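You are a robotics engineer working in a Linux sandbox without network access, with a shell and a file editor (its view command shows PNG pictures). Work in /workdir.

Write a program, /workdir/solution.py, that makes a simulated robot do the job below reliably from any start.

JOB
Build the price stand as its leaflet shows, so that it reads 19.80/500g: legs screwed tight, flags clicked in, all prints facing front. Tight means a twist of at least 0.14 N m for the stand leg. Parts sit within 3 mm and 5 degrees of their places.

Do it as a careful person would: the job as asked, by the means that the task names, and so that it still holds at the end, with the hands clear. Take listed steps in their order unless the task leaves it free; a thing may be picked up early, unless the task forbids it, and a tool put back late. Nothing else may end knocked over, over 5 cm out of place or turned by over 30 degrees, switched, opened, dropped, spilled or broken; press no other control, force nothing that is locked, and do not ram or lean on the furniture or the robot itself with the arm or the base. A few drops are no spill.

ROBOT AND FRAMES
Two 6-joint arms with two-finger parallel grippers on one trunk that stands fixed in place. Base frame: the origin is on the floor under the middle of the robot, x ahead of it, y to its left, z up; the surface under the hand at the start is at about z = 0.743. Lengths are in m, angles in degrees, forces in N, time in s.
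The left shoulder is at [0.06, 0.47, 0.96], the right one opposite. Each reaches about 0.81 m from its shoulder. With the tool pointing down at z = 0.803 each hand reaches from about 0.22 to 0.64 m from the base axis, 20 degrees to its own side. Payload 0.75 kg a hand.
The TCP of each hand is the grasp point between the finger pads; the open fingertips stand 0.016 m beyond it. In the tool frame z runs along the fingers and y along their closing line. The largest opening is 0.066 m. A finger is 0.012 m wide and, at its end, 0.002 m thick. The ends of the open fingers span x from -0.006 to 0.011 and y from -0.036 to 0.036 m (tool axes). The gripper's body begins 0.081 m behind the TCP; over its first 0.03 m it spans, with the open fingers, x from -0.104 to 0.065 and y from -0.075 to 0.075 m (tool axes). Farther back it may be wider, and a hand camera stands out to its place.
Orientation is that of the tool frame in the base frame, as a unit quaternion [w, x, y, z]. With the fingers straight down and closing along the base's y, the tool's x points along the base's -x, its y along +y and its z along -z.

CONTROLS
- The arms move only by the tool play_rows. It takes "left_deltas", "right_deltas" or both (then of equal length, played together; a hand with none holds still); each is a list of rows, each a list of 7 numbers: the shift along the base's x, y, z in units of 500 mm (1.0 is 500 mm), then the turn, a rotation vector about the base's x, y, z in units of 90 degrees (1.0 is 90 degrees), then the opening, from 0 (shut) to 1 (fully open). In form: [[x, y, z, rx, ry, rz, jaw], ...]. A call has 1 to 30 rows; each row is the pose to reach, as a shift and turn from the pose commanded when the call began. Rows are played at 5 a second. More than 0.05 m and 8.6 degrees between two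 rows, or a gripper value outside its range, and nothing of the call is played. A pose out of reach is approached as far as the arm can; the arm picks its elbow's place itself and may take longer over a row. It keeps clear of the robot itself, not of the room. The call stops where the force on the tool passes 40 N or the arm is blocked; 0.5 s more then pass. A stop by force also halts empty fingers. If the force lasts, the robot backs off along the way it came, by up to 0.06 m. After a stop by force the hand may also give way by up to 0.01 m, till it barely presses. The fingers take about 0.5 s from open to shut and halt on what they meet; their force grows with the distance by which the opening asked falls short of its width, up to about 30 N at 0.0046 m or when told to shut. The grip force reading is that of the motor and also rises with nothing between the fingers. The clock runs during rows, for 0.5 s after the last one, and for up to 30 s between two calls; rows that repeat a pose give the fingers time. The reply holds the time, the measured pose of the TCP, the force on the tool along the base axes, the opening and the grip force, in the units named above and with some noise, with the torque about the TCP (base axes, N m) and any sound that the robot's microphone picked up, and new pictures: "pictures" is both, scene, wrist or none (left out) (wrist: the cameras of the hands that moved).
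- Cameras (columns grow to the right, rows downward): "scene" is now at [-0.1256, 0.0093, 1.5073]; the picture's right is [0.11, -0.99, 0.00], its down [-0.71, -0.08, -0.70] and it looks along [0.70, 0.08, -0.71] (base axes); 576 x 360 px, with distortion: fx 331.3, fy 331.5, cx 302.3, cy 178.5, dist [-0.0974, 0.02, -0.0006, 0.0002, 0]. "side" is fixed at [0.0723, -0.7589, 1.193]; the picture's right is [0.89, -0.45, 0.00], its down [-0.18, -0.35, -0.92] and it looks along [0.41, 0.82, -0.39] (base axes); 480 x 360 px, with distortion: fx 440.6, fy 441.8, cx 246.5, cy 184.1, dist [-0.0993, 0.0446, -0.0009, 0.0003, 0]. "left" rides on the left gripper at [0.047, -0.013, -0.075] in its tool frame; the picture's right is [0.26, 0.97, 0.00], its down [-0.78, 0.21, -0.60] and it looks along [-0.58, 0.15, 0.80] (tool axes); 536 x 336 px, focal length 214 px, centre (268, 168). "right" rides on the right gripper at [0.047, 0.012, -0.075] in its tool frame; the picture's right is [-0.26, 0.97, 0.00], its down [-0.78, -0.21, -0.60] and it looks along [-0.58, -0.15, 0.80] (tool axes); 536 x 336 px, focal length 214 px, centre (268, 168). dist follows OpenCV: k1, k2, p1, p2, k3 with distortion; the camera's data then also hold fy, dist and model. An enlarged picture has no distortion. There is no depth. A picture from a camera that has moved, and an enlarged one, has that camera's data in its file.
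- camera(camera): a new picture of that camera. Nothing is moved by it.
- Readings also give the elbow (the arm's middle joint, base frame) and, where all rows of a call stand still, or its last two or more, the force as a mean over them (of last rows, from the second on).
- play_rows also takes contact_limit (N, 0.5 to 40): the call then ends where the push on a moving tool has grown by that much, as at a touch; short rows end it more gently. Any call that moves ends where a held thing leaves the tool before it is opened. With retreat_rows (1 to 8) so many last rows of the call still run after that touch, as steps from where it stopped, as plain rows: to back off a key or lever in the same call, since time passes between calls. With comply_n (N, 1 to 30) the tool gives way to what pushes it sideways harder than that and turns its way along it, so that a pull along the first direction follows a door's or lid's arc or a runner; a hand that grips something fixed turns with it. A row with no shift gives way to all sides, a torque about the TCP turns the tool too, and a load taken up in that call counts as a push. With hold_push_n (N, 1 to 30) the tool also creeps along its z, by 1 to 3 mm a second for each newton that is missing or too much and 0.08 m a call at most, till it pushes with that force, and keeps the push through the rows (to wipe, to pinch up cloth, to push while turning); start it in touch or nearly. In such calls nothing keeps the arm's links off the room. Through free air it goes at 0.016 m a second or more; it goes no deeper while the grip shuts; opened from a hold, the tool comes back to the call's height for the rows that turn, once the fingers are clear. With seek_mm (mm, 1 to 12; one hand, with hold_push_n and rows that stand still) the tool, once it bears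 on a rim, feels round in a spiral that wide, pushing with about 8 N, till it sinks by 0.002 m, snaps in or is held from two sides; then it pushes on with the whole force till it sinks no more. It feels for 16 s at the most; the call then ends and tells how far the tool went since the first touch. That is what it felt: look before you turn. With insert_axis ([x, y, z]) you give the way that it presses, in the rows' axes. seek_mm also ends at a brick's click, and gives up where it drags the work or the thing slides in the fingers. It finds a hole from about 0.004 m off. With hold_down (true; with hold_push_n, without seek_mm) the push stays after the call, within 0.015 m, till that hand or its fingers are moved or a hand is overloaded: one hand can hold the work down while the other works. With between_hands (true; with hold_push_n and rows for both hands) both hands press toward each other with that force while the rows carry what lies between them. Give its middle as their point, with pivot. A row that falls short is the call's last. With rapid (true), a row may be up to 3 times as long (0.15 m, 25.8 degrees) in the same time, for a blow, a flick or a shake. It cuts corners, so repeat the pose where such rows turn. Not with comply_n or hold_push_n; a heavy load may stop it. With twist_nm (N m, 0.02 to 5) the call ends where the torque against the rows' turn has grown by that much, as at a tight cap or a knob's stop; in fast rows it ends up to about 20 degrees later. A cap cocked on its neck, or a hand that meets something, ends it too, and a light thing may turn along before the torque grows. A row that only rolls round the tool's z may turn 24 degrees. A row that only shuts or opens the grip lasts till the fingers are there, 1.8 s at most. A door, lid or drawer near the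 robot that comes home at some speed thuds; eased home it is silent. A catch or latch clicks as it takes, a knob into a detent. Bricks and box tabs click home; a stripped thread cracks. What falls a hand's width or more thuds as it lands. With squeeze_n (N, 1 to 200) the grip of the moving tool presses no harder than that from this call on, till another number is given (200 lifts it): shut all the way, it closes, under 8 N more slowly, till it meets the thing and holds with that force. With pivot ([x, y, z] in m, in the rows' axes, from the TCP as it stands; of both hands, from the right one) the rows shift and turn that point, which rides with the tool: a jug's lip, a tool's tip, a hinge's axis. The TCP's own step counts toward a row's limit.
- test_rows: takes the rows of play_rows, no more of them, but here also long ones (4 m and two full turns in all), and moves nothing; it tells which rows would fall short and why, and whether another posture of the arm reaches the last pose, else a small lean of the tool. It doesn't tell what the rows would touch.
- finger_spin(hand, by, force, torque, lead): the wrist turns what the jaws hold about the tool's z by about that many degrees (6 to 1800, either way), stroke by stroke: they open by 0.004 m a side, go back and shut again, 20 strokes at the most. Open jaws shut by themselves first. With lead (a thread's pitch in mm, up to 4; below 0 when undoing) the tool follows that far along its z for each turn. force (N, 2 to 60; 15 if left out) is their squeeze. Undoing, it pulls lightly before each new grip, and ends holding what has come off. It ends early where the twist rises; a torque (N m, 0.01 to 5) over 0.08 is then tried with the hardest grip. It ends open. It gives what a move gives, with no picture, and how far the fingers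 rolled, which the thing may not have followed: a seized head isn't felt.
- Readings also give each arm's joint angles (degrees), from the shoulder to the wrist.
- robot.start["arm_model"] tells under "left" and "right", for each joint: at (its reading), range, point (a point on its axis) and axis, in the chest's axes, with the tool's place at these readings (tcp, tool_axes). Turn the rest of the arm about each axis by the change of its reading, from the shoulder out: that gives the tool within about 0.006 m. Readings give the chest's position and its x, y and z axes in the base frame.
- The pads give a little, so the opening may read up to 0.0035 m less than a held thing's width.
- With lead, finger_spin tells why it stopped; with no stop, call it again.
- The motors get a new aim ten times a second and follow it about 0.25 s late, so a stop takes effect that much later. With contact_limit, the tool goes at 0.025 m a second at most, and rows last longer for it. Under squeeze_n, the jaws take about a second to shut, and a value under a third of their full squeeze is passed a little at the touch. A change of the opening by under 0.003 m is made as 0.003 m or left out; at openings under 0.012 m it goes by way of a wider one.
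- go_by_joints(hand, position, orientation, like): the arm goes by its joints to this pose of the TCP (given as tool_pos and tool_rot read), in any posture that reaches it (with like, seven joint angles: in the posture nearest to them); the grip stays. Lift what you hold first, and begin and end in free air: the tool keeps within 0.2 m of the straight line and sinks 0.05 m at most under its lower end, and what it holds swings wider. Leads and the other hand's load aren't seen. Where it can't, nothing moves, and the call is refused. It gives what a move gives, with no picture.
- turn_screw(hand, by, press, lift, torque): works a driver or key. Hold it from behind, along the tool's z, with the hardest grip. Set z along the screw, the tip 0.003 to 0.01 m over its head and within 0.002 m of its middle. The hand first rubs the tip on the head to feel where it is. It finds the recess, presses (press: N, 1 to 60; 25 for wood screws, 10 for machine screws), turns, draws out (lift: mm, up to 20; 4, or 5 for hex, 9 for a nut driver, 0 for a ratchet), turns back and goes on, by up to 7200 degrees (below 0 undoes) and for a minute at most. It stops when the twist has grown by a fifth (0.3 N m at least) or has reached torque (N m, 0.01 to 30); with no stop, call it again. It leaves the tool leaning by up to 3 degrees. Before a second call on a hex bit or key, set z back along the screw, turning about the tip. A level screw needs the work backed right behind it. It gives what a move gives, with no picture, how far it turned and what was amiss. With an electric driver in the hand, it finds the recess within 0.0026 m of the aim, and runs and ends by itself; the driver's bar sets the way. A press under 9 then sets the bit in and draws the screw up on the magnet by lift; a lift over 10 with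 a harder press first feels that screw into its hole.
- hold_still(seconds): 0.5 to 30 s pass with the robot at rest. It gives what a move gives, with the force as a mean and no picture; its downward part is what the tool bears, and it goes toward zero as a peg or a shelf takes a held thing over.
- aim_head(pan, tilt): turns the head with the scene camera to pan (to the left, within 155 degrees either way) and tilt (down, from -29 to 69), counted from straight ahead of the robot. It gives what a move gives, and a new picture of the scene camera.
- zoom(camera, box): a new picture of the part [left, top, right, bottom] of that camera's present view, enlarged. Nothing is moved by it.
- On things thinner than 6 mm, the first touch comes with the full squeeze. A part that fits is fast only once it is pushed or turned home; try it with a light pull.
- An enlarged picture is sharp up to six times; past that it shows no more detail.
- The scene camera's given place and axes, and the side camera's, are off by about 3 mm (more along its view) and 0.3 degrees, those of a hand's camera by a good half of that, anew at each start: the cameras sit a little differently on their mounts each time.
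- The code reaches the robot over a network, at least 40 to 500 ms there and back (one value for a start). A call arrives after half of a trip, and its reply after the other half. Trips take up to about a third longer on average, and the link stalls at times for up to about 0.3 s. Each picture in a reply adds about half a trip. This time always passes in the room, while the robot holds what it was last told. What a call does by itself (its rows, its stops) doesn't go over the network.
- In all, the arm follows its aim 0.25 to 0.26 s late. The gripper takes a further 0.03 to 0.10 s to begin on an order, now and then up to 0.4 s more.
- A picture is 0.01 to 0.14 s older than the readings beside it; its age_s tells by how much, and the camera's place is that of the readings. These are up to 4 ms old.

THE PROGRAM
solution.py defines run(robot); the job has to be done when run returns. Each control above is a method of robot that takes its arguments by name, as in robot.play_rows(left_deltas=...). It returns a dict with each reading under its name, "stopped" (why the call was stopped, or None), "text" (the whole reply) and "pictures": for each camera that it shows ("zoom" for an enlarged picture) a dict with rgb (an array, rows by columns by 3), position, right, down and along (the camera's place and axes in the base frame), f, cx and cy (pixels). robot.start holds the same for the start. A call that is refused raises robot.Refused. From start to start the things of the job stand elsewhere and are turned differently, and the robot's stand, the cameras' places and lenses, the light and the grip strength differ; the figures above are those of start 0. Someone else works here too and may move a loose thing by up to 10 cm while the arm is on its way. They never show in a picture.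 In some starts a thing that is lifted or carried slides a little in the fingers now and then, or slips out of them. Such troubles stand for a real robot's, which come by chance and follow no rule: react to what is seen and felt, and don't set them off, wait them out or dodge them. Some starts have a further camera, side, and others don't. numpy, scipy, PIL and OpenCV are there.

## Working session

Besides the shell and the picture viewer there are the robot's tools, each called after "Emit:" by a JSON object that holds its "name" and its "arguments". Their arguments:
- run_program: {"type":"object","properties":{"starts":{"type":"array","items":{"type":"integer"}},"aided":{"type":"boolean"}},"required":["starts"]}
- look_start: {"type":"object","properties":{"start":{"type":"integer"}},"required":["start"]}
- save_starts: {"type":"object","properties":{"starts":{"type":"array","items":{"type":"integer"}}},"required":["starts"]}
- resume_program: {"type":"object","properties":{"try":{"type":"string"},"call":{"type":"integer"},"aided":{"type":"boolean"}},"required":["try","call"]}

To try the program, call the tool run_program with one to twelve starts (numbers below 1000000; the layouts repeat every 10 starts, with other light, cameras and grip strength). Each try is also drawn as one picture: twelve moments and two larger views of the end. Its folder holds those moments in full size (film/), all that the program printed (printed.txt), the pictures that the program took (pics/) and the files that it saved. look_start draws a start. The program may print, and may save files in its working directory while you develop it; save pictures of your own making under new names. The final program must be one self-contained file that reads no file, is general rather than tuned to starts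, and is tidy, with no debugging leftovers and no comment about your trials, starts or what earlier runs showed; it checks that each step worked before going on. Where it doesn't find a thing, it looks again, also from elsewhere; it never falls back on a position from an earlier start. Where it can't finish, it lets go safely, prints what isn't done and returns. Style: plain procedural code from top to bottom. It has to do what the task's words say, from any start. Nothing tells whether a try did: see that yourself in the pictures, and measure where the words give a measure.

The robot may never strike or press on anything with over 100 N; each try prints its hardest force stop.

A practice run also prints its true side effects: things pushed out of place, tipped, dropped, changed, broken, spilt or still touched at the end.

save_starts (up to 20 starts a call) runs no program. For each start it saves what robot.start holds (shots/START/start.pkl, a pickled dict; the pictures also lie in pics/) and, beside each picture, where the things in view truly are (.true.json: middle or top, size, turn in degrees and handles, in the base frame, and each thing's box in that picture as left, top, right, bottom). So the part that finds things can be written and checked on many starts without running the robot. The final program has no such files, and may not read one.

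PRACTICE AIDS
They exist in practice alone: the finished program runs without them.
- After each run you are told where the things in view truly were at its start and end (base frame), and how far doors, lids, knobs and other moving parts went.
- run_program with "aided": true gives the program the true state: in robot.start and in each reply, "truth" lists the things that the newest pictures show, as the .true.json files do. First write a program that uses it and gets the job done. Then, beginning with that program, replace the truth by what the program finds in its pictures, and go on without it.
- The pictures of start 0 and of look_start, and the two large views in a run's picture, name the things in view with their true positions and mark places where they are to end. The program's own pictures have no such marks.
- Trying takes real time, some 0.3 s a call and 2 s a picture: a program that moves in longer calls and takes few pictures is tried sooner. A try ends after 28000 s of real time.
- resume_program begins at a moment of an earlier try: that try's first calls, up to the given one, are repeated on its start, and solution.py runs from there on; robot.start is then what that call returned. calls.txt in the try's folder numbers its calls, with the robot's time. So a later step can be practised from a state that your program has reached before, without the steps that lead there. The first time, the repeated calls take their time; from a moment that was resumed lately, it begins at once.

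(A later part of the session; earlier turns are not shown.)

```bash
cd /workdir; cat runs/017_start32/printed.txt | tail -5; grep -v "^   part" runs/017_start32/log.txt | cut -c1-260 | tail -70
```

```text
## 83 t=137 put leg 1 board [-15.  150.   13.9   0.   96.6   0. ] 0
  TRAVEL FAILED left [  15.5  149.6   38.8 -178.2   -0.1  -25.2]
## 83 put -> False cpu 1
## 83 t=137 plan leg 1 [-24.7  80.   17.7  -0.1   0.1  -0.1]
## 83 plan -> {hand=left tool=[ 25.6 303.2  33.6 -55.9 144.6 -74.3] width=18 cost=90.79 target=[ -6.2 128.8  13.9 -37.7  91.1  33.6] final=False} cpu 0
>> 83 left leg leg 1 held left False 90.79
## 83 t=137 put leg 1 board [ -6.2 128.8  13.9 -37.7  91.1  33.6] 0
  TRAVEL FAILED left [  15.6  150.1   38.8 -159.2  -66.1  -22.5]
## 83 put -> False cpu 0
## 83 t=137 plan leg 1 [-24.7  80.   17.7  -0.1   0.1  -0.1]
## 83 plan -> {hand=left tool=[ 25.6 303.2  33.6 -55.9 144.6 -74.3] width=18 cost=90.79 target=[-60.  180.   13.9  74.1  74.1 -66. ] final=False} cpu 0
>> 83 left leg leg 1 held left False 90.79
## 83 t=137 put leg 1 board [-60.  180.   13.9  74.1  74.1 -66. ] 0
  TRAVEL FAILED left [ -60.4  149.5   38.8  118.8 -118.6   16.8]
## 83 put -> False cpu 1
## 83 t=137 plan leg 1 [-24.7  80.   17.7  -0.1   0.1  -0.1]
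## 83 plan -> {hand=left tool=[ 25.6 303.2  33.6 -55.9 144.6 -74.3] width=18 cost=90.79 target=[ -38.8  128.8   13.9 -107.4   44.5   95.6] final=False} cpu 0
>> 83 left leg leg 1 held left False 90.79
## 83 t=137 put leg 1 board [ -38.8  128.8   13.9 -107.4   44.5   95.6] 0
  TRAVEL FAILED left [ -60.1  150.6   38.8  -63.  -152.4   -8.9]
## 83 put -> False cpu 1
## 83 t=137 plan leg 1 [-24.7  80.   17.7  -0.1   0.1  -0.1]
## 83 plan -> {hand=left tool=[ 25.6 303.2  33.6 -55.9 144.6 -74.3] width=18 cost=90.79 target=[-38.8 171.2  13.9 107.4  44.5 -95.6] final=False} cpu 0
>> 83 left leg leg 1 held left False 90.79
## 83 t=137 put leg 1 board [-38.8 171.2  13.9 107.4  44.5 -95.6] 0
  TRAVEL FAILED left [ -60.6  149.9   38.8   63.2 -152.3    8.9]
## 83 put -> False cpu 1
## 83 t=137 plan leg 1 [-24.7  80.   17.7  -0.1   0.1  -0.1]
## 83 plan -> {hand=left tool=[ 25.6 303.2  33.6 -55.9 144.6 -74.3] width=18 cost=90.79 target=[ 36.2 171.2  13.9 107.4  44.5 -95.6] final=False} cpu 0
>> 83 left leg leg 1 held left False 90.79
## 83 t=137 put leg 1 board [ 36.2 171.2  13.9 107.4  44.5 -95.6] 0
  TRAVEL FAILED left [  14.4  149.9   38.8   63.2 -152.3    8.9]
## 83 put -> False cpu 1
# 83 fit -> False cpu 29
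PROGRESS left leg False 136.8
CHECKPOINT left leg 83
# 83 t=137 set_aside leg 1 [[[-192.5   -0.    45.5    0.     0.     0. ] [407.5 900.   34.5]] [[-425.   -0. -145.    0.    0.    0.] [175. 900. 185.]] [[-225.   622.5  -25.     0.     0.     0. ] [375.  277.5  65. ]] [[-225.  -622.5  -10.     0.     0.     0. 
## 83 t=137 plan leg 1 [-24.7  80.   17.7  -0.1   0.1  -0.1]
## 83 plan -> {hand=left tool=[ 25.6 303.2  33.6 -55.9 144.6 -74.3] width=18 cost=90.84 target=[ 15.  120.   13.9 -74.1  74.1  66. ] final=False} cpu 0
## 83 t=137 put leg 1 board [ 15.  120.   13.9 -74.1  74.1  66. ] 0
  TRAVEL FAILED left [  15.4  150.5   38.8 -118.6 -118.8  -16.7]
## 83 put -> False cpu 1
## 83 t=137 plan leg 1 [-24.7  80.   17.7  -0.1   0.1  -0.1]
## 83 plan -> {hand=left tool=[ 25.6 303.2  33.6 -55.9 144.6 -74.3] width=18 cost=91.15 target=[ -6.2 171.2  13.9  37.7  91.1 -33.6] final=False} cpu 0
## 83 t=137 put leg 1 board [ -6.2 171.2  13.9  37.7  91.1 -33.6] 0
  TRAVEL FAILED left [ 15.1 149.4  38.8 159.3 -65.9  22.5]
## 83 put -> False cpu 1
## 83 t=137 plan leg 1 [-24.7  80.   17.7  -0.1   0.1  -0.1]
## 83 plan -> {hand=left tool=[ 25.6 303.2  33.6 -55.9 144.6 -74.3] width=18 cost=91.79 target=[-90.  150.   13.9   0.   96.6   0. ] final=False} cpu 0
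## 83 t=137 put leg 1 board [-90.  150.   13.9   0.   96.6   0. ] 0
  TRAVEL FAILED left [ -59.5  149.6   38.8 -178.2   -0.1  -25.2]
## 83 put -> False cpu 1
## 83 t=137 plan leg 1 [-24.7  80.   17.7  -0.1   0.1  -0.1]
## 83 plan -> {hand=left tool=[ 25.6 303.2  33.6 -55.9 144.6 -74.3] width=18 cost=92.90 target=[ 15.  180.   13.9  74.1  74.1 -66. ] final=False} cpu 0
## 83 t=137 put leg 1 board [ 15.  180.   13.9  74.1  74.1 -66. ] 0
  TRAVEL FAILED left [  14.6  149.5   38.8  118.8 -118.6   16.8]
## 83 put -> False cpu 1
## 83 t=137 plan leg 1 [-24.7  80.   17.7  -0.1   0.1  -0.1]
## 83 plan -> {hand=left tool=[ 25.6 303.2  33.6 -55.9 144.6 -74.3] width=18 cost=93.69 target=[-81.2 171.2  13.9  37.7  91.1 -33.6] final=False} cpu 0
## 83 t=137 put leg 1 board [-81.2 171.2  13.9  37.7  91.1 -33.6] 0
  TRAVEL FAILED left [-59.9 149.4  38.8 159.3 -65.9  22.5]
## 83 put -> False cpu 1
## 83 t=137 plan leg 1 [-24.7  80.   17.7  -0.1   0.1  -0.1]
## 83 plan -> {hand=left tool=[ 25.6 303.2  33.6 -55.9 144.6 -74.3] width=18 cost=96.17 target=[  45.   150.    13.9 -134.4    0.   119.7] final=False} cpu 0
## 83 t=137 put leg 1 board [  45.   150.    13.9 -134.4    0.   119.7] 0
  TRAVEL FAILED left [  14.5  150.4   38.8    0.1 -163.9    0. ]
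## 83 put -> False cpu 1
# 83 set_aside -> False cpu 6
  TRAVEL FAILED left [-185.8  389.9  336.4   -0.1  180.     0. ]
>> 83 Not done: left leg, right leg, rail, yuan, one, nine, point, eight, zero, weight, card, star, round, click
```

View /workdir/runs/017_start37/film.png

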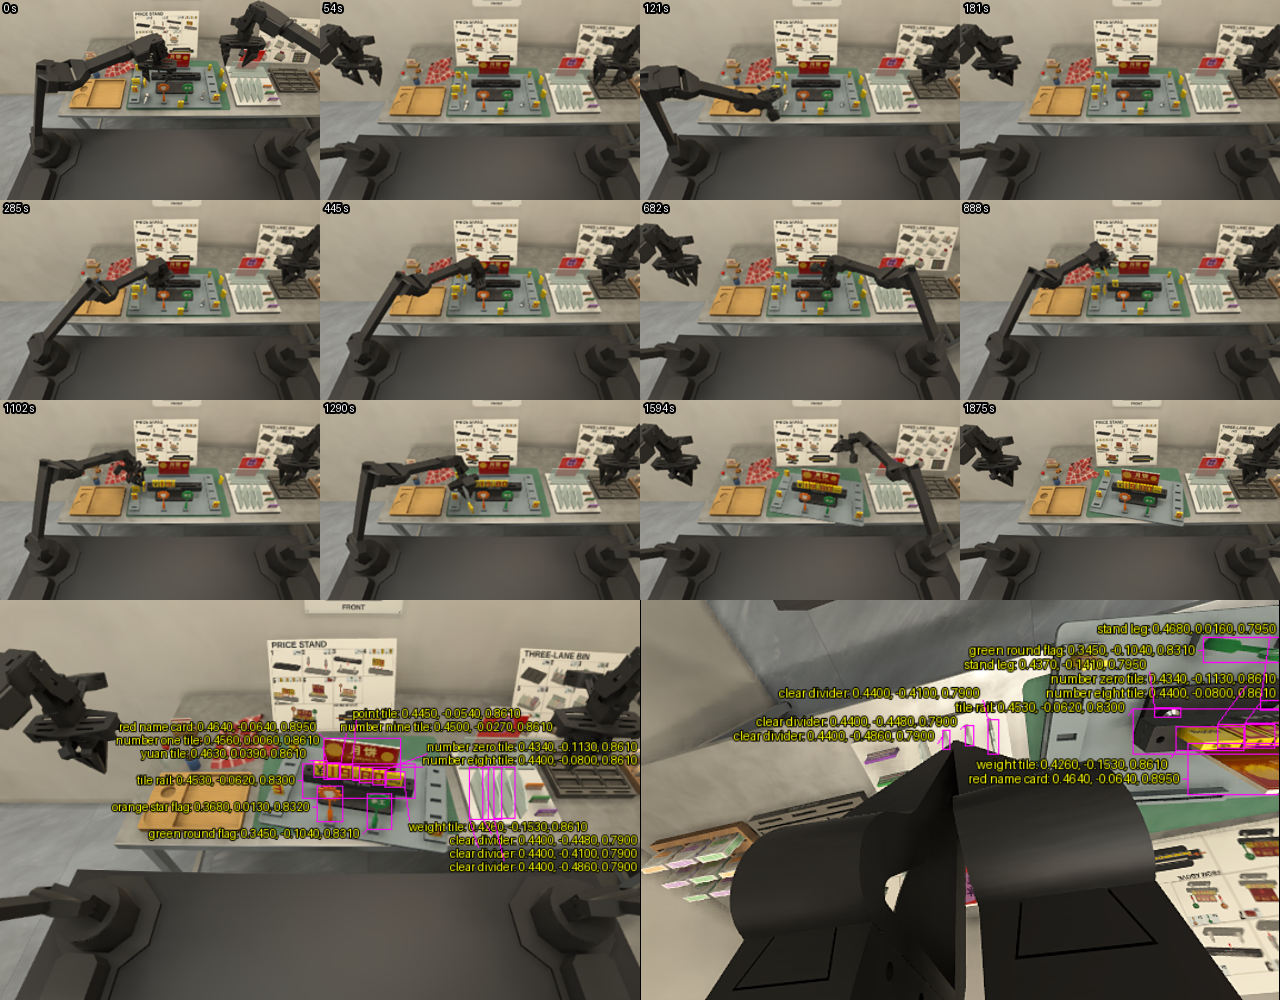

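```bash
cd /workdir && grep -v "^   part" runs/017_start32/log.txt | cut -c1-240 | head -90
```

```text
  move 7 left 9 miss [ 0.9  0.5 -0.9] open 65.9  
  move 8 right 8 miss [1.3 0.3 0.7] open 65.9  
  look 11 scene board 0.90
  look 12 scene board 0.92
  look 13 scene board 0.87
  look 14 scene board 0.82
# 14 t=13 survey
  look 16 scene board 0.88
## 17 t=13 adopt {kind=card rest=board mark=1.54}
## 18 t=13 adopt {kind=star rest=board mark=1.79}
## 19 t=13 adopt {kind=round rest=board mark=1.85}
## 20 t=13 adopt {kind=rail rest=lying mark=1.72}
## 21 t=13 adopt {kind=foot rest=lying mark=1.79}
## 22 t=13 adopt {kind=tile30 rest=lying mark=1.80}
## 23 t=13 adopt {kind=tile16 rest=board mark=1.79}
## 24 t=13 adopt {kind=tile30 rest=lying mark=1.89}
## 25 t=13 adopt {kind=tile30 rest=board mark=1.74}
## 26 t=13 adopt {kind=tile44 rest=board mark=1.87}
## 27 t=13 adopt {kind=tile30 rest=board mark=1.70}
## 28 t=13 adopt {kind=tile30 rest=lying mark=1.74}
## 29 t=13 adopt {kind=tile30 rest=lying mark=1.62}
## 30 t=13 adopt {kind=tile30 rest=board mark=1.85}
## 31 t=13 adopt {kind=tile30 rest=lying mark=1.87}
## 32 t=13 adopt {kind=leg rest=lying mark=1.33}
## 34 t=13 adopt {kind=leg rest=lying mark=1.43}
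  move 35 left 8 miss [-1.  -1.3 -1. ] open 0.0  
  look 36 left board 0.93 rail 0.79 foot 0.98 leg_1 0.88 tile44 1.00 tile30_3 1.00
  move 37 left 8 miss [-0.   0.4  1. ] open 0.0  
  move 38 right 10 miss [-0.4  0.2  0.5] open 0.0  
  look 39 right board 0.99 rail 0.92 foot 0.97 round 1.00 leg_0 0.75 tile30_0 1.00 tile30_1 0.94 tile30_5 0.98
# 39 survey -> None cpu 33
PROGRESS ready True 65.1
CHECKPOINT ready 39
# 39 t=65 fit left leg
## 39 t=65 plan leg 1 [-24.9  79.9  18.1   0.    0.2   0. ]
## 39 plan -> {hand=left tool=[-127.8  138.7   22.2   69.5  159.1   -4.2] width=18 cost=8.24 target=[-135.  130.    0.    0.    0.    0.] final=False} cpu 0
>> 39 left leg leg 1 take left False 8.24
## 39 t=65 grip leg 1 {hand=left tool=[-127.8  138.7   22.2   69.5  159.1   -4.2] width=18 cost=8.24 target=[-135.  130.    0.    0.    0.    0.] final=False}
  move 40 right 10 miss [1.8 0.7 2.2] open 0.0  
  move 41 left 10 miss [-1.4 -0.2 -0.1] open 26.9  
  look 43 scene board 0.98 foot 0.99 round 0.83 leg_0 0.85 tile30_0 0.98 tile30_1 0.98 tile30_5 0.95 tile30_7 0.99 *tile30_6 0.95
  look 44 scene board 0.97 foot 1.00 star 0.86 round 0.87 tile30_7 1.00 *leg_1 0.92
  look 45 left board 0.94 *leg_1 0.87
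  move 46 left 5 miss [-1.5 -0.2  0.7] open 26.9  
  look 47 scene board 0.97 foot 1.00 star 0.87 round 0.88 tile30_7 1.00 *leg_1 0.87
  look 48 left board 0.98 foot 1.00 *leg_1 0.92
  move 49 left 3 miss [-1.3 -0.1  0.1] open 26.9  
  look 50 scene board 0.97 foot 1.00 star 0.85 round 0.87 tile30_7 1.00 *leg_1 0.77
  look 51 left board 1.00 foot 0.98 *leg_1 0.91
## 52 grip -> True cpu 1
  move 53 left 6 miss [-0.9  0.8 -1.4] open 16.6 [-106.2  114.6   48.2 -106.    45.8   94.4] inhand [-32.8  -0.   11.  127.2   0.2 127.2] 
  look 54 scene board 0.96 foot 1.00 star 0.88 round 0.85 tile30_7 1.00 *leg_1 0.94
  look 55 left board 0.86 foot 0.79 tile30_3 1.00 *leg_1 0.85
## 55 t=85 plan leg 1 [-24.7  80.   17.6  -0.1   0.1  -0.1]
## 55 plan -> {hand=left tool=[-129.3  139.5   55.4   69.3  159.6   -3.9] width=18 cost=8.44 target=[-135.  140.    0.    0.    0.    0.] final=False} cpu 0
>> 55 left leg leg 1 held left False 8.44
## 55 t=85 put leg 1 board [-135.  140.    0.    0.    0.    0.] 0
   TEXT 56 left hand out of reach, approached as far as the arm can: row 20 (row 20: the arm would meet the robot's body; short by 0.008 m and 6.0 degrees)
   TEXT 57 left hand out of reach, approached as far as the arm can: row 2 (row 2: the arm would meet the robot's body; short by 0.006 m and 0.0 degrees)
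  move 57 left 28 miss [ 8.2 98.4  7.3] open 16.6 [-136.   228.9   27.1  -23.6   14.9   37.6] inhand [-33.7   0.6  11.  126.7  -1.1 126.5] 
  look 59 scene board 0.97 foot 0.99 round 0.83 leg_0 0.86 tile30_0 0.98 tile30_1 0.98 tile30_5 0.94 tile30_7 0.99 *tile30_6 0.95
  look 60 scene board 0.90 foot 0.98 star 0.86 tile44 1.00 tile30_3 0.76
  look 61 left board 0.87 rail 0.69 card 0.53 tile44 0.99 tile30_2 0.79 tile30_3 0.93 tile30_4 0.80 *leg_1 0.91
   TEXT 62 left hand out of reach, approached as far as the arm can: row 21 (row 21: the arm would meet the robot's body; short by 0.008 m and 4.0 degrees)
  move 62 left 17 miss [ 11.1 123.4  11. ] open 16.3 [-133.   253.3   13.2  -26.    15.4   45.2] inhand [-33.7   0.5  11.  126.7  -0.8 126.5] 
  look 63 scene board 0.94 foot 0.99 star 0.88 tile30_3 0.76
  look 64 left board 0.88 rail 0.87 card 1.00 tile44 0.99 tile30_2 0.90 tile30_3 0.94 tile30_4 0.78 *leg_1 0.82
   TEXT 65 left hand out of reach, approached as far as the arm can: row 27 (row 27: the arm would meet the robot's body; short by 0.005 m and 3.0 degrees)
  move 65 left 21 miss [ 11.8 133.    5.6] open 16.3 [-132.5  263.     7.5  -26.4   15.7   47.6] inhand [-33.6   0.4  11.1 126.8  -0.7 126.6] 
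  look 66 scene board 0.93 foot 0.99 star 0.87 tile30_3 1.00
  look 67 left board 0.89 rail 0.94 card 1.00 tile44 0.97 tile30_2 0.80 tile30_3 0.88 tile30_4 0.78 *leg_1 0.87
   TEXT 68 left hand out of reach, approached as far as the arm can: row 27 (row 27: the arm would meet the robot's body; short by 0.007 m and 3.0 degrees)
  move 69 left 23 miss [ 15.1 139.    9.4] open 16.3 [-128.2  264.2   13.1  -35.6   18.3   47.3] inhand [-33.1  -0.2   6.  118.8   0.3 134.7] 
  look 70 scene board 0.91 foot 0.98 star 0.84 tile30_3 0.98
  look 71 left board 0.93 card 0.94 tile44 0.93 tile30_2 0.93 tile30_4 0.68 *leg_1 0.90
  look 72 scene board 0.90 foot 0.98 star 0.86 tile30_3 0.99
  look 73 left board 0.95 card 0.87 tile44 0.92 tile30_2 0.96 tile30_4 0.75 *leg_1 0.91
   TEXT 74 left hand out of reach, approached as far as the arm can: row 28 (row 28: the arm would meet the robot's body; short by 0.007 m and 3.0 degrees)
  move 75 left 24 miss [ 12.2 150.7  -1.5] open 16.3 [-130.2  269.7   24.5  -50.6   23.6   41.4] inhand [ -30.7   -0.3   -3.7  -99.9    0.3 -149.3] 
## 75 put -> False cpu 3
## 75 t=126 plan leg 1 [-24.6  80.   17.7  -0.1   0.   -0.1]
## 75 plan -> {hand=left tool=[-134.7  290.5   47.  -107.6  -93.  -100.8] width=18 cost=12.24 target=[  45.   150.    13.9 -134.4    0.   119.7] final=False} cpu 0
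>> 75 left leg leg 1 held left False 12.24
## 75 t=126 put leg 1 board [  45.   150.    13.9 -134.4    0.   119.7] 0
  move 77 left 29 miss [  7.2 150.9  -6.6] open 16.3 [ 47.1 324.1  30.6 100.4   3.9 -55.3] inhand [ -30.7   -0.3   -3.7  -99.9    0.3 -149.3] 
  look 79 scene board 0.94 rail 0.99 tile30_4 0.97 *card 0.37
### 79 t=137 lose card
  look 80 scene board 0.92 rail 1.00 foot 1.00 star 0.93 leg_1 0.80 tile44 0.99 tile30_3 0.97 tile30_4 0.98 *tile30_2 0.77
## 80 put -> False cpu 1
## 80 t=137 survey
```

```bash
cd /workdir && grep -v "^   part\|^  look\|^  move" runs/017_start37/log.txt | cut -c1-200 | head -230
```

```text
# 14 t=16 survey
## 17 t=16 adopt {kind=card rest=board mark=1.53}
## 18 t=16 adopt {kind=star rest=board mark=1.86}
## 19 t=16 adopt {kind=round rest=board mark=1.81}
## 20 t=16 adopt {kind=rail rest=lying mark=1.92}
## 21 t=16 adopt {kind=foot rest=lying mark=1.79}
## 22 t=16 adopt {kind=tile16 rest=board mark=1.84}
## 23 t=16 adopt {kind=tile30 rest=lying mark=1.89}
## 24 t=16 adopt {kind=tile30 rest=lying mark=1.75}
## 25 t=16 adopt {kind=tile30 rest=board mark=1.91}
## 26 t=16 adopt {kind=tile30 rest=lying mark=1.87}
## 27 t=16 adopt {kind=tile44 rest=board mark=1.88}
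## 28 t=16 adopt {kind=tile30 rest=lying mark=1.83}
## 29 t=16 adopt {kind=tile30 rest=lying mark=1.79}
## 30 t=16 adopt {kind=tile30 rest=leaning mark=1.54}
## 31 t=16 adopt {kind=tile30 rest=board mark=1.85}
## 38 t=16 adopt {kind=leg rest=lying mark=1.52}
## 54 t=104 adopt {kind=leg rest=lying mark=1.67}
# 54 survey -> None cpu 51
PROGRESS ready True 104.2
CHECKPOINT ready 54
# 54 t=104 fit left leg
## 54 t=104 plan leg 0 [-25.3  80.   18.6   0.1   0.    0.1]
## 54 plan -> {hand=left tool=[-124.8  164.5   16.9  160.1  -16.7   69.3] width=18 cost=1.97 target=[-25.3  80.   18.6   0.1   0.    0.1] final=True} cpu 0
>> 54 left leg leg 0 take left True 1.97
## 54 t=104 grip leg 0 {hand=left tool=[-124.8  164.5   16.9  160.1  -16.7   69.3] width=18 cost=1.97 target=[-25.3  80.   18.6   0.1   0.    0.1] final=True}
## 68 grip -> True cpu 2
## 71 t=143 plan leg 0 [-24.9  80.1  18.   -0.1  -0.6  -0. ]
## 71 plan -> {hand=left tool=[-123.8  165.8   50.5  160.2  -16.6   69. ] width=18 cost=4.03 target=[-24.9  80.1  18.   -0.1  -0.6  -0. ] final=True} cpu 0
>> 71 left leg leg 0 held left True 4.03
## 71 t=143 put leg 0 foot [ 0.  80.  17.5  0.   0.   0. ] 6.50
   TEXT 72 stopped in row 4 (left hand): the held thing left the tool; the commanded pose is now the measured one
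  TRAVEL FAILED left [-26.9  86.3  87.8  83.1 106.9 -38.8]
### 72 t=148 lose leg 0
## 72 put -> False cpu 1
## 72 t=148 survey
### 86 t=157 adopt {kind=leg rest=lying mark=1.47}
## 86 survey -> None cpu 16
## 86 t=157 plan leg 0 [-24.8  80.1  18.   -0.1  -0.4  -0.1]
## 86 plan -> {hand=left tool=[ -88.6  170.    44.7  114.8 -117.8   20.2] width=18 cost=0.25 target=[-24.8  80.1  18.   -0.1  -0.4  -0.1] final=True} cpu 0
>> 86 left leg leg 0 take left True 0.25
## 86 t=157 grip leg 0 {hand=left tool=[ -88.6  170.    44.7  114.8 -117.8   20.2] width=18 cost=0.25 target=[-24.8  80.1  18.   -0.1  -0.4  -0.1] final=True}
## 98 grip -> True cpu 2
## 101 t=204 plan leg 0 [-24.9  80.1  18.1  -0.   -0.3   0. ]
## 101 plan -> {hand=left tool=[ -87.2  172.8   76.8  115.5 -117.7   19.8] width=18 cost=3.16 target=[-24.9  80.1  18.1  -0.   -0.3   0. ] final=True} cpu 0
>> 101 left leg leg 0 held left True 3.16
## 101 t=204 put leg 0 foot [ 0.  80.  17.5  0.   0.   0. ] 6.50
### 118 t=229 let_go leg 0 foot
### 123 let_go -> None cpu 0
## 123 put -> True cpu 2
# 123 fit -> True cpu 24
# 123 t=237 screw leg 0 80.00
>> 130 leg 0 stroke 20 21 16.50 17.62 0
>> 138 leg 0 stroke 20 21 16.50 17.20 0
>> 146 leg 0 stroke 20 21 16.50 16.78 0
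>> 155 leg 0 stroke 20 21 16.50 16.41 0
>> 164 leg 0 stroke 20 21 16.50 15.74 0
>> 173 leg 0 stroke 20 21 16.20 15.26 0
>> 182 leg 0 stroke 20 21 16.20 14.79 0
>> 191 leg 0 stroke 20 21 16.20 14.21 0
>> 200 leg 0 stroke 20 21 16.20 13.88 0
   TEXT 208 stopped in row 14 (left hand): the torque grew by the amount asked; the commanded pose is now the measured one
>> 221 leg 0 stroke 15 21 16.50 13.28 0.24
# 225 screw -> True cpu 5
PROGRESS left leg True 468.1
CHECKPOINT left leg 225
# 225 t=468 fit right leg
## 225 t=468 plan leg 1 [-25.  -78.2  18.1  -0.2   0.1   0.6]
## 225 plan -> {hand=right tool=[-102.1 -154.3   46.3  174.8  -42.3    0.1] width=18 cost=0.05 target=[-25.  -78.2  18.1  -0.2   0.1   0.6] final=True} cpu 0
>> 225 right leg leg 1 take right True 0.05
## 225 t=468 grip leg 1 {hand=right tool=[-102.1 -154.3   46.3  174.8  -42.3    0.1] width=18 cost=0.05 target=[-25.  -78.2  18.1  -0.2   0.1   0.6] final=True}
## 240 grip -> True cpu 1
## 243 t=498 plan leg 1 [-25.2 -78.1  18.   -0.2   0.1   0.6]
## 243 plan -> {hand=right tool=[-101.8 -153.8   82.3 -174.5   44.     0. ] width=18 cost=3.03 target=[-25.2 -78.1  18.   -0.2   0.1   0.6] final=True} cpu 0
>> 243 right leg leg 1 held right True 3.03
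## 243 t=498 put leg 1 foot [  0.  -80.   17.5   0.    0.    0. ] 6.50
### 256 t=524 let_go leg 1 foot
### 261 let_go -> None cpu 1
## 261 put -> True cpu 2
# 261 fit -> True cpu 4
# 261 t=532 screw leg 1 -80.00
>> 270 leg 1 stroke 32 33 16.50 17.32 0
>> 279 leg 1 stroke 32 33 16.50 16.46 0
>> 288 leg 1 stroke 32 33 16.20 15.64 0
>> 297 leg 1 stroke 32 33 16.20 14.82 0
>> 306 leg 1 stroke 32 33 16.20 14.04 0
>> 315 leg 1 stroke 32 33 16.20 12.82 0
   TEXT 323 stopped in row 2 (right hand): the torque grew by the amount asked; the commanded pose is now the measured one
>> 336 leg 1 stroke 2 33 16.50 12.51 0.24
# 340 screw -> True cpu 4
PROGRESS right leg True 745.3
CHECKPOINT right leg 340
# 340 t=745 fit rail
## 340 t=745 plan rail [-28.4   2.   63.5   0.   -0.2   0.1]
## 340 plan -> {hand=right tool=[  52.8  -14.4   36.8 -103.7  109.6   19. ] width=38 cost=3.04 target=[-28.4   2.   63.5   0.   -0.2   0.1] final=True} cpu 0
>> 340 rail rail take right True 3.04
## 340 t=745 grip rail {hand=right tool=[  52.8  -14.4   36.8 -103.7  109.6   19. ] width=38 cost=3.04 target=[-28.4   2.   63.5   0.   -0.2   0.1] final=True}
## 352 grip -> True cpu 2
## 355 t=768 plan rail [-27.8   2.1  63.2  -0.1   0.1  -0.1]
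## 355 plan -> {hand=right tool=[  51.3  -15.4   67.9 -105.   109.6   18.8] width=38 cost=4.18 target=[-27.8   2.1  63.2  -0.1   0.1  -0.1] final=True} cpu 0
>> 355 rail rail held right True 4.18
## 355 t=768 put rail foot [ 0.  0. 62.  0.  0.  0.] 13.00
### 366 t=784 let_go rail foot
### 371 let_go -> None cpu 0
## 371 put -> True cpu 2
# 371 fit -> True cpu 4
PROGRESS rail True 792.2
CHECKPOINT rail 371
# 371 t=792 fit yuan
## 371 t=792 plan tile30 3 [-36.9 104.  109.7  -0.1  -0.2  -0. ]
## 371 plan -> {hand=right tool=[ -22.6 -284.    48.4   44.1 -144.7   13.2] width=10.00 cost=2.62 target=[-36.9 104.  109.7  -0.1  -0.2  -0. ] final=True} cpu 0
>> 371 yuan tile30 3 take right True 2.62
## 371 t=792 grip tile30 3 {hand=right tool=[ -22.6 -284.    48.4   44.1 -144.7   13.2] width=10.00 cost=2.62 target=[-36.9 104.  109.7  -0.1  -0.2  -0. ] final=True}
## 382 grip -> True cpu 1
## 385 t=816 plan tile30 3 [-36.9 104.  109.7  -0.   -0.4   0. ]
## 385 plan -> {hand=right tool=[ -21.7 -280.4   83.6   44.  -145.1   12.6] width=10.00 cost=4.29 target=[-36.9 104.  109.7  -0.   -0.4   0. ] final=True} cpu 0
>> 385 yuan tile30 3 held right True 4.29
## 385 t=816 put tile30 3 rail [ -9.6 102.   47.8   0.    0.    0. ] 14.20
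### 403 t=851 let_go tile30 3 rail
### 408 let_go -> None cpu 0
## 408 put -> True cpu 2
# 408 fit -> True cpu 3
PROGRESS yuan True 858.4
CHECKPOINT yuan 408
# 408 t=858 fit one
## 408 t=858 plan tile30 0 [-36.5  69.9 109.9   0.2  -0.3  -0. ]
## 408 plan -> {hand=left tool=[103.2 176.1  60.  -41.1 152.   -5.7] width=10.00 cost=2.89 target=[-36.5  69.9 109.9   0.2  -0.3  -0. ] final=True} cpu 0
>> 408 one tile30 0 take left True 2.89
## 408 t=858 grip tile30 0 {hand=left tool=[103.2 176.1  60.  -41.1 152.   -5.7] width=10.00 cost=2.89 target=[-36.5  69.9 109.9   0.2  -0.3  -0. ] final=True}
## 421 grip -> True cpu 1
## 424 t=886 plan tile30 0 [-36.5  69.9 109.9   0.2  -0.4  -0. ]
## 424 plan -> {hand=left tool=[107.5 176.8  99.6 -41.5 151.3  -5.8] width=10.00 cost=3.19 target=[-36.5  69.9 109.9   0.2  -0.4  -0. ] final=True} cpu 0
>> 424 one tile30 0 held left True 3.19
## 424 t=886 put tile30 0 rail [-9.6 68.  47.8  0.   0.   0. ] 14.20
### 442 t=917 let_go tile30 0 rail
### 447 let_go -> None cpu 1
## 447 put -> True cpu 3
# 447 fit -> True cpu 5
PROGRESS one True 925.3
CHECKPOINT one 447
# 447 t=925 fit nine
## 447 t=925 plan tile30 4 [-35.6  35.8 109.9  -0.3  -0.   -0.2]
## 447 plan -> {hand=right tool=[-159.   -26.4   59.6  112.1  112.4  -10.6] width=10.00 cost=3.58 target=[-35.6  35.8 109.9  -0.3  -0.   -0.2] final=True} cpu 0
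>> 447 nine tile30 4 take right True 3.58
## 447 t=925 grip tile30 4 {hand=right tool=[-159.   -26.4   59.6  112.1  112.4  -10.6] width=10.00 cost=3.58 target=[-35.6  35.8 109.9  -0.3  -0.   -0.2] final=True}
## 461 grip -> True cpu 1
## 464 t=956 plan tile30 4 [-35.7  36.1 109.7  -0.3  -0.6  -0.2]
## 464 plan -> {hand=right tool=[-157.6  -27.3   96.6  112.4  112.7  -10.1] width=10.00 cost=3.29 target=[-35.7  36.1 109.7  -0.3  -0.6  -0.2] final=True} cpu 0
>> 464 nine tile30 4 held right True 3.29
## 464 t=956 put tile30 4 rail [-9.6 34.  47.8  0.   0.   0. ] 14.20
### 488 t=1003 let_go tile30 4 rail
### 493 let_go -> None cpu 0
## 493 put -> True cpu 4
# 493 fit -> True cpu 6
PROGRESS nine True 1010.6
CHECKPOINT nine 493
# 493 t=1011 fit point
## 493 t=1011 plan tile16 [-36.    8.5 109.2   0.1  -0.3   0.1]
## 493 plan -> {hand=right tool=[ 115.3 -231.4   59.9 -120.1 -114.3  -21.4] width=10.00 cost=0.55 target=[-36.    8.5 109.2   0.1  -0.3   0.1] final=True} cpu 0
>> 493 point tile16 take right True 0.55
## 493 t=1011 grip tile16 {hand=right tool=[ 115.3 -231.4   59.9 -120.1 -114.3  -21.4] width=10.00 cost=0.55 target=[-36.    8.5 109.2   0.1  -0.3   0.1] final=True}
## 506 grip -> True cpu 1
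## 509 t=1038 plan tile16 [-36.1   8.5 109.2   0.1  -0.4   0.1]
## 509 plan -> {hand=right tool=[ 115.4 -232.2   90.1 -117.2 -116.4  -22. ] width=10.00 cost=3.15 target=[-36.1   8.5 109.2   0.1  -0.4   0.1] final=True} cpu 0
>> 509 point tile16 held right True 3.15
## 509 t=1038 put tile16 rail [-9.6  7.  47.8  0.   0.   0. ] 14.20
### 527 t=1066 let_go tile16 rail
### 532 let_go -> None cpu 0
## 532 put -> True cpu 2
# 532 fit -> True cpu 4
PROGRESS point True 1073.6
CHECKPOINT point 532
# 532 t=1074 fit eight
## 532 t=1074 plan tile30 1 [-36.1 -19.4 109.5   0.1  -0.5  -0.1]
## 532 plan -> {hand=left tool=[  -4.1  179.5   55.8  107.8 -123.8   18.9] width=30.00 cost=6.62 target=[-135.  140.   28.    0.    0.   90.] final=False} cpu 1
>> 532 eight tile30 1 take left False 6.62
## 532 t=1074 grip tile30 1 {hand=left tool=[  -4.1  179.5   55.8  107.8 -123.8   18.9] width=30.00 cost=6.62 target=[-135.  140.   28.    0.    0.   90.] final=False}
## 545 grip -> True cpu 1
## 548 t=1102 plan tile30 1 [-36.4 -18.8 109.1  -0.   -0.5  -0.1]
## 548 plan -> {hand=left tool=[  -4.2  182.6   88.3  105.8 -125.1   17.8] width=30.00 cost=7.73 target=[-135.  140.   28.    0.    0.   90.] final=False} cpu 1
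>> 548 eight tile30 1 held left False 7.73
## 548 t=1102 put tile30 1 board [-135.  140.   28.    0.    0.   90.] 0
### 558 t=1118 let_go tile30 1 board
### 563 let_go -> None cpu 0
## 563 put -> True cpu 1
## 563 t=1126 plan tile30 1 [-36.4 -18.8 109.1  -0.   -0.5  -0.1]
## 563 plan -> {hand=left tool=[-141.3  140.    57.8   -0.8  139.6    0.3] width=10.00 cost=1.15 target=[-36.4 -18.8 109.1  -0.   -0.5  -0.1] final=True} cpu 0
>> 563 eight tile30 1 take left True 1.15
## 563 t=1126 grip tile30 1 {hand=left tool=[-141.3  140.    57.8   -0.8  139.6    0.3] width=10.00 cost=1.15 target=[-36.4 -18.8 109.1  -0.   -0.5  -0.1] final=True}
## 574 grip -> True cpu 1
## 577 t=1148 plan tile30 1 [-36.4 -18.8 109.1  -0.   -0.5  -0.1]
## 577 plan -> {hand=left tool=[-142.8  140.2   93.3   -1.1  139.8   -0.1] width=10.00 cost=3.82 target=[-36.4 -18.8 109.1  -0.   -0.5  -0.1] final=True} cpu 0
>> 577 eight tile30 1 held left True 3.82
## 577 t=1148 put tile30 1 rail [ -9.6 -20.   47.8   0.    0.    0. ] 14.20
### 589 t=1175 let_go tile30 1 rail
### 594 let_go -> None cpu 0
## 594 put -> True cpu 7
# 594 fit -> True cpu 12
PROGRESS eight True 1183.1
CHECKPOINT eight 594
# 594 t=1183 fit zero
## 594 t=1183 plan tile30 5 [-36.7 -52.8 109.3  -0.   -0.5  -0.1]
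## 594 plan -> {hand=right tool=[  84.3 -296.9   51.9  -25.1  178.    -1.5] width=10.00 cost=0.03 target=[-36.7 -52.8 109.3  -0.   -0.5  -0.1] final=True} cpu 0
>> 594 zero tile30 5 take right True 0.03
## 594 t=1183 grip tile30 5 {hand=right tool=[  84.3 -296.9   51.9  -25.1  178.    -1.5] width=10.00 cost=0.03 target=[-36.7 -52.8 109.3  -0.   -0.5  -0.1] final=True}
## 606 grip -> True cpu 1
## 609 t=1210 plan tile30 5 [-36.7 -52.8 109.3  -0.   -0.5  -0.1]
## 609 plan -> {hand=right tool=[  85.5 -297.    91.2  -26.   177.5   -0.7] width=10.00 cost=3.00 target=[-36.7 -52.8 109.3  -0.   -0.5  -0.1] final=True} cpu 0
>> 609 zero tile30 5 held right True 3.00
## 609 t=1210 put tile30 5 rail [ -9.6 -54.   47.8   0.    0.    0. ] 14.20
### 620 t=1230 let_go tile30 5 rail
### 625 let_go -> None cpu 0
## 625 put -> True cpu 2
# 625 fit -> True cpu 3
PROGRESS zero True 1238.9
CHECKPOINT zero 625
# 625 t=1239 fit weight
## 625 t=1239 plan tile44 [-36.8 -93.8 109.4  -0.   -0.5  -0.1]
## 625 plan -> {hand=left tool=[  0.9 228.5  59.2 116.5 116.3 -20.8] width=10.00 cost=6.21 target=[-135.  130.   28.    0.    0.  -60.] final=False} cpu 1
>> 625 weight tile44 take left False 6.21
## 625 t=1239 grip tile44 {hand=left tool=[  0.9 228.5  59.2 116.5 116.3 -20.8] width=10.00 cost=6.21 target=[-135.  130.   28.    0.    0.  -60.] final=False}
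## 637 grip -> True cpu 1
## 640 t=1267 plan tile44 [-36.8 -93.8 109.5  -0.   -0.6  -0.1]
## 640 plan -> {hand=left tool=[  0.3 226.7  96.1 117.2 115.  -20.7] width=10.00 cost=7.62 target=[-135.  130.   28.    0.    0.  -60.] final=False} cpu 1
>> 640 weight tile44 held left False 7.62
## 640 t=1267 put tile44 board [-135.  130.   28.    0.    0.  -60.] 0
### 650 t=1282 let_go tile44 board
### 655 let_go -> None cpu 0
## 655 put -> True cpu 1
## 655 t=1290 plan tile44 [-36.8 -93.8 109.5  -0.   -0.6  -0.1]
```

```bash
cd /workdir && grep -v "^   part" runs/017_start37/log.txt | cut -c1-220 | awk '/t=1290 plan/{f=1} f' | head -130
```

```text
## 655 t=1290 plan tile44 [-36.8 -93.8 109.5  -0.   -0.6  -0.1]
## 655 plan -> {hand=right tool=[-143.8  124.5   55.4 -154.5  -41.9  -56.6] width=10.00 cost=1.03 target=[-36.8 -93.8 109.5  -0.   -0.6  -0.1] final=True} cpu 0
>> 655 weight tile44 take right True 1.03
## 655 t=1290 grip tile44 {hand=right tool=[-143.8  124.5   55.4 -154.5  -41.9  -56.6] width=10.00 cost=1.03 target=[-36.8 -93.8 109.5  -0.   -0.6  -0.1] final=True}
  move 656 left 22 miss [0.3 0.8 0.8] open 18.8  
  move 658 right 35 miss [-0.6 -1.9 -2.1] open 18.8  
  look 660 scene board 0.71 rail 0.99 star 0.97 tile30_2 0.78 tile30_5 0.81 *tile44 0.85
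  look 661 right board 0.69 foot 1.00 star 0.86 *tile44 1.00
  move 662 right 5 miss [-1.2  0.1 -0. ] open 18.8  
  look 663 scene board 0.70 rail 0.99 star 0.97 tile30_2 0.90 *tile44 0.87
  look 664 right board 0.79 foot 1.00 *tile44 0.97
  move 665 right 3 miss [ 0.4 -1.6 -1.1] open 18.8  
  look 666 scene board 0.71 rail 0.99 star 0.99 round 1.00 tile30_2 0.91 tile30_5 0.85
  look 667 right board 0.74 foot 1.00 *tile44 0.93
## 668 grip -> True cpu 1
  move 669 right 6 miss [0.2 1.  0.1] open 8.9 [-133.5  130.2   63.5    0.7    0.3  -59.6] inhand [ -9.3  -0.   27.8 104.1 104.1  37.9] 
  look 670 scene board 0.77 rail 1.00 tile30_0 0.99 tile30_1 1.00 tile30_2 0.90 tile30_3 0.99 tile30_4 0.97 tile30_5 1.00 tile16 1.00
  look 671 right board 0.78 foot 0.98 star 0.45 *tile44 0.96
## 671 t=1324 plan tile44 [-36.3 -93.6 109.6  -0.1  -1.   -0. ]
## 671 plan -> {hand=right tool=[-142.4  124.5   90.3 -154.1  -41.6  -56.5] width=10.00 cost=3.66 target=[-36.3 -93.6 109.6  -0.1  -1.   -0. ] final=True} cpu 0
>> 671 weight tile44 held right True 3.66
## 671 t=1324 put tile44 rail [ -9.6 -95.   47.8   0.    0.    0. ] 14.20
  move 674 right 58 miss [ 0.3 -1.7 -0.1] open 8.9 [-36.9 -95.  143.9  -0.2  -0.8  -0.2] inhand [ -9.5  -0.   27.9 104.4 103.9  38.4] 
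  look 676 scene board 0.88 rail 0.98 foot 1.00 card 1.00 star 0.89 round 0.88 tile30_0 1.00 tile30_1 0.99 tile30_4 0.99 tile30_5 0.95 tile30_7 1.00 tile16 1.00 *tile44 0.90
  look 677 right board 1.00 rail 1.00 foot 0.99 round 0.83 tile30_5 0.92 *tile44 0.83
  move 678 right 3 miss [-0.2  0.6 -0.9] open 8.9 [-36.8 -93.1 125.9  -0.2  -0.6   0.2] inhand [ -9.6  -0.1  28.2 104.6 104.1  38. ] 
  look 679 scene board 0.89 rail 0.89 foot 1.00 card 1.00 star 0.89 round 0.84 tile30_0 1.00 tile30_1 0.99 tile30_4 0.99 tile30_5 0.85 tile30_7 0.99 tile16 1.00 *tile44 0.91
  look 680 right board 1.00 rail 1.00 foot 1.00 round 0.83 tile30_5 0.97 *tile44 0.86
  move 681 right 4 miss [1.2 0.3 0.5] open 8.9 [-35.1 -93.2 117.4   0.2  -0.8  -0.2] inhand [ -9.6  -0.1  28.2 104.5 104.   38. ] 
  move 682 right 4 miss [1.4 0.1 4.2] open 8.9 [-34.8 -93.2 110.    0.5  -0.8  -0.3] inhand [ -9.6  -0.1  28.2 104.5 104.   38. ] 
  look 683 scene board 0.85 rail 0.96 foot 1.00 card 1.00 star 0.84 round 0.86 tile30_0 0.98 tile30_1 1.00 tile30_4 0.99 tile30_5 0.88 tile30_7 0.94 tile16 1.00 *tile44 0.91
  look 684 right board 1.00 rail 0.98 foot 1.00 round 0.54 tile30_5 0.78 *tile44 0.91
### 684 t=1356 let_go tile44 rail
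  move 687 right 6 miss [0.2 0.5 2.1] open 18.8  
  look 688 scene board 0.91 rail 0.99 foot 1.00 card 0.97 star 0.88 round 0.87 tile30_0 1.00 tile30_1 1.00 tile30_3 1.00 tile30_4 1.00 tile30_5 0.91 tile30_7 0.98 tile16 1.00 *tile44 0.85
  look 689 right board 1.00 rail 0.82 foot 0.91 round 0.57 tile30_5 0.86 *tile44 1.00
### 689 let_go -> None cpu 0
## 689 put -> True cpu 3
# 689 fit -> True cpu 9
PROGRESS weight True 1364.2
CHECKPOINT weight 689
# 689 t=1364 fit card
## 689 t=1364 plan card [-16.    1.4  81.7  -0.1  -0.7  -0. ]
## 689 plan -> {hand=right tool=[137.2 -10.9 120.8 -81.1  92.9  39.2] width=5 cost=6.31 target=[-16.    1.4  81.7  -0.1  -0.7  -0. ] final=True} cpu 0
>> 689 card card take right True 6.31
## 689 t=1364 grip card {hand=right tool=[137.2 -10.9 120.8 -81.1  92.9  39.2] width=5 cost=6.31 target=[-16.    1.4  81.7  -0.1  -0.7  -0. ] final=True}
  move 691 right 26 miss [1.4 1.5 1. ] open 13.9  
  look 693 scene board 0.93 rail 0.98 star 1.00 round 1.00 tile44 0.90 tile30_0 1.00 tile30_1 1.00 tile30_3 1.00 tile30_4 1.00 tile30_5 0.89 tile30_6 0.97 tile16 1.00 *card 0.96
  look 694 right board 0.92 rail 0.96 tile30_3 0.96 tile30_6 0.94 *card 0.97
  move 695 right 5 miss [ 1.  -1.4  3.4] open 13.9  
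  look 696 scene board 0.93 rail 1.00 star 1.00 round 1.00 tile44 0.87 tile30_0 0.97 tile30_1 1.00 tile30_3 0.99 tile30_4 1.00 tile30_5 0.85 tile30_6 0.91 tile16 1.00 *card 0.78
  look 697 right board 0.90 rail 0.89 tile30_2 1.00 tile30_3 0.95 tile30_6 0.91 *card 0.98
  move 698 right 4 miss [ 7.4 -7.5  3.7] open 13.9  
  look 699 scene board 0.86 rail 1.00 star 1.00 round 1.00 tile44 0.88 tile30_0 0.96 tile30_1 1.00 tile30_3 0.99 tile30_4 0.78 tile30_5 0.79 tile30_6 0.90 tile16 1.00 *card 0.84
  look 700 right board 0.42 rail 1.00 tile30_2 1.00 tile30_6 0.97 *card 0.62
## 701 grip -> True cpu 1
   TEXT 702 stops so far: 1, the hardest at 40 N
   TEXT 702 stopped in row 9 (right hand): the force on the tool passed its limit at 40 N (the readings are from after the stop); the commanded pose is now the measured one
  move 702 right 6 miss [ -7.1   1.8 -33.2] open 6.9 [150.9  -9.    8.8  -2.4 -10.8  -8.3] inhand [ 98.4  -0.   69.5  90.7 -90.7 -52.4] stopped in row 9 (right hand): the force on the tool passed its limit at 40 N (the r
  look 703 scene board 0.93 rail 0.98 tile44 0.88 tile30_0 0.97 tile30_1 1.00 tile30_3 0.99 tile30_4 0.81 tile30_5 1.00 tile30_6 0.91 tile16 1.00 *card 0.99
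  look 704 right board 0.84 rail 0.90 tile30_2 0.96 tile30_3 0.94 tile30_6 0.94 *card 1.00
## 704 t=1391 plan card [-16.2   1.5  82.1  -0.   -0.8   0.1]
## 704 plan -> {hand=right tool=[127.8 -12.9 126.2 -86.7  89.9  36.4] width=5 cost=4.41 target=[-16.2   1.5  82.1  -0.   -0.8   0.1] final=True} cpu 0
>> 704 card card held right True 4.41
## 704 t=1391 put card rail [10.4  0.  19.8  0.   0.   0. ] 14.20
   TEXT 705 stops so far: 1, the hardest at 40 N
   TEXT 706 stops so far: 2, the hardest at 40 N
   TEXT 706 stopped in row 3 (right hand): the force on the tool passed its limit at 40 N (the readings are from after the stop); the commanded pose is now the measured one
  move 706 right 10 miss [ 145.3   -1.4 -112.7] open 6.3 [142.9  -2.8   4.1  -1.3  -7.7   1.2] inhand [ 97.2  12.2  77.3  85.1 -93.7 -41.7] stopped in row 3 (right hand): the force on the tool passed its limit at 40 N (t
  TRAVEL FAILED right [-20.1 -13.5 240.  -85.3  93.1  41.1]
## 706 put -> False cpu 0
## 706 t=1396 plan card [-16.2   1.5  82.1  -0.   -0.8   0.1]
## 706 plan -> {hand=right tool=[124.9 -15.2 126.9 -88.   87.9  34.9] width=5 cost=10.41 target=[-16.2   1.5  82.1  -0.   -0.8   0.1] final=True} cpu 0
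>> 706 card card held right True 10.41
## 706 t=1396 put card rail [10.4  0.  19.8  0.   0.   0. ] 14.20
   TEXT 707 stops so far: 2, the hardest at 40 N
   TEXT 708 stops so far: 3, the hardest at 40 N
   TEXT 708 stopped in row 3 (right hand): the force on the tool passed its limit at 40 N (the readings are from after the stop); the commanded pose is now the measured one
  move 708 right 10 miss [ 143.3   -2.6 -112.2] open 5.9 [142.7  -4.3   5.   -1.4  -8.6   1.6] inhand [ 97.2  12.2  77.3  85.1 -93.7 -41.7] stopped in row 3 (right hand): the force on the tool passed its limit at 40 N (t
  TRAVEL FAILED right [-20.1 -13.5 240.  -85.3  93.1  41.1]
## 708 put -> False cpu 0
## 708 t=1399 plan card [-16.2   1.5  82.1  -0.   -0.8   0.1]
## 708 plan -> {hand=right tool=[122.9 -16.5 127.5 -88.5  87.   34.3] width=5 cost=16.41 target=[-16.2   1.5  82.1  -0.   -0.8   0.1] final=True} cpu 0
>> 708 card card held right True 16.41
## 708 t=1399 put card rail [10.4  0.  19.8  0.   0.   0. ] 14.20
   TEXT 709 stops so far: 3, the hardest at 40 N
   TEXT 710 stops so far: 4, the hardest at 40 N
   TEXT 710 stopped in row 3 (right hand): the force on the tool passed its limit at 40 N (the readings are from after the stop); the commanded pose is now the measured one
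  move 710 right 10 miss [ 141.3   -3.4 -111.7] open 5.9 [141.5  -5.3   5.6  -1.5  -8.9   1.4] inhand [ 97.2  12.2  77.3  85.1 -93.7 -41.7] stopped in row 3 (right hand): the force on the tool passed its limit at 40 N (t
  TRAVEL FAILED right [-20.1 -13.5 240.  -85.3  93.1  41.1]
## 710 put -> False cpu 0
## 710 t=1402 plan card [-16.2   1.5  82.1  -0.   -0.8   0.1]
## 710 plan -> {hand=right tool=[120.9 -17.4 128.1 -88.4  86.9  33.9] width=5 cost=22.41 target=[-16.2   1.5  82.1  -0.   -0.8   0.1] final=True} cpu 0
>> 710 card card held right True 22.41
## 710 t=1402 put card rail [10.4  0.  19.8  0.   0.   0. ] 14.20
   TEXT 711 stops so far: 4, the hardest at 40 N
   TEXT 712 stops so far: 5, the hardest at 40 N
   TEXT 712 stopped in row 3 (right hand): the force on the tool passed its limit at 40 N (the readings are from after the stop); the commanded pose is now the measured one
  move 712 right 10 miss [ 138.4   -6.3 -111. ] open 5.9 [139.5  -8.8   6.5  -1.7  -9.3   1.2] inhand [ 97.2  12.2  77.3  85.1 -93.7 -41.7] stopped in row 3 (right hand): the force on the tool passed its limit at 40 N (t
  TRAVEL FAILED right [-20.1 -13.5 240.  -85.3  93.1  41.1]
## 712 put -> False cpu 0
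## 712 t=1405 plan card [-16.2   1.5  82.1  -0.   -0.8   0.1]
## 712 plan -> {hand=right tool=[118.  -20.4 128.8 -88.3  86.9  33.2] width=5 cost=28.41 target=[-16.2   1.5  82.1  -0.   -0.8   0.1] final=True} cpu 0
>> 712 card card held right True 28.41
## 712 t=1405 put card rail [10.4  0.  19.8  0.   0.   0. ] 14.20
   TEXT 713 stops so far: 5, the hardest at 40 N
   TEXT 714 stops so far: 6, the hardest at 40 N
   TEXT 714 stopped in row 3 (right hand): the force on the tool passed its limit at 40 N (the readings are from after the stop); the commanded pose is now the measured one
  move 714 right 9 miss [ 135.1   -9.  -110.9] open 5.6 [135.9 -11.8   6.5  -1.8  -9.1   0.7] inhand [ 97.2  12.2  77.3  85.1 -93.7 -41.7] stopped in row 3 (right hand): the force on the tool passed its limit at 40 N (th
  TRAVEL FAILED right [-20.1 -13.5 240.  -85.3  93.1  41.1]
## 714 put -> False cpu 0
## 714 t=1408 plan card [-16.2   1.5  82.1  -0.   -0.8   0.1]
## 714 plan -> {hand=right tool=[114.7 -23.1 128.9 -87.9  87.4  33.1] width=5 cost=34.41 target=[-16.2   1.5  82.1  -0.   -0.8   0.1] final=True} cpu 0
>> 714 card card held right True 34.41
## 714 t=1408 put card rail [10.4  0.  19.8  0.   0.   0. ] 14.20
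   TEXT 715 stops so far: 6, the hardest at 40 N
   TEXT 716 stops so far: 7, the hardest at 40 N
   TEXT 716 stopped in row 3 (right hand): the force on the tool passed its limit at 40 N (the readings are from after the stop); the commanded pose is now the measured one
  move 716 right 9 miss [ 133.3  -13.9 -110.4] open 5.6 [133.7 -17.5   6.8  -2.1  -8.8  -0.3] inhand [ 97.2  12.2  77.3  85.1 -93.7 -41.7] stopped in row 3 (right hand): the force on the tool passed its limit at 40 N (th
  TRAVEL FAILED right [-20.1 -13.5 240.  -85.3  93.1  41.1]
## 716 put -> False cpu 0
## 716 t=1411 plan card [-16.2   1.5  82.1  -0.   -0.8   0.1]
## 716 plan -> {hand=right tool=[112.9 -28.  129.4 -87.2  88.4  32.6] width=5 cost=40.41 target=[-16.2   1.5  82.1  -0.   -0.8   0.1] final=True} cpu 0
>> 716 card card held right True 40.41
## 716 t=1411 put card rail [10.4  0.  19.8  0.   0.   0. ] 14.20
   TEXT 717 stops so far: 7, the hardest at 40 N
   TEXT 718 stops so far: 8, the hardest at 40 N
   TEXT 718 stopped in row 4 (right hand): the force on the tool passed its limit at 40 N (the readings are from after the stop); the commanded pose is now the measured one
  move 718 right 9 miss [ 132.   -24.5 -109.8] open 5.0 [130.5 -29.2   7.1  -2.4  -7.8  -2.1] inhand [ 97.2  12.2  77.3  85.1 -93.7 -41.7] stopped in row 4 (right hand): the force on the tool passed its limit at 40 N (th
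  TRAVEL FAILED right [-20.1 -13.5 240.  -85.3  93.1  41.1]
```

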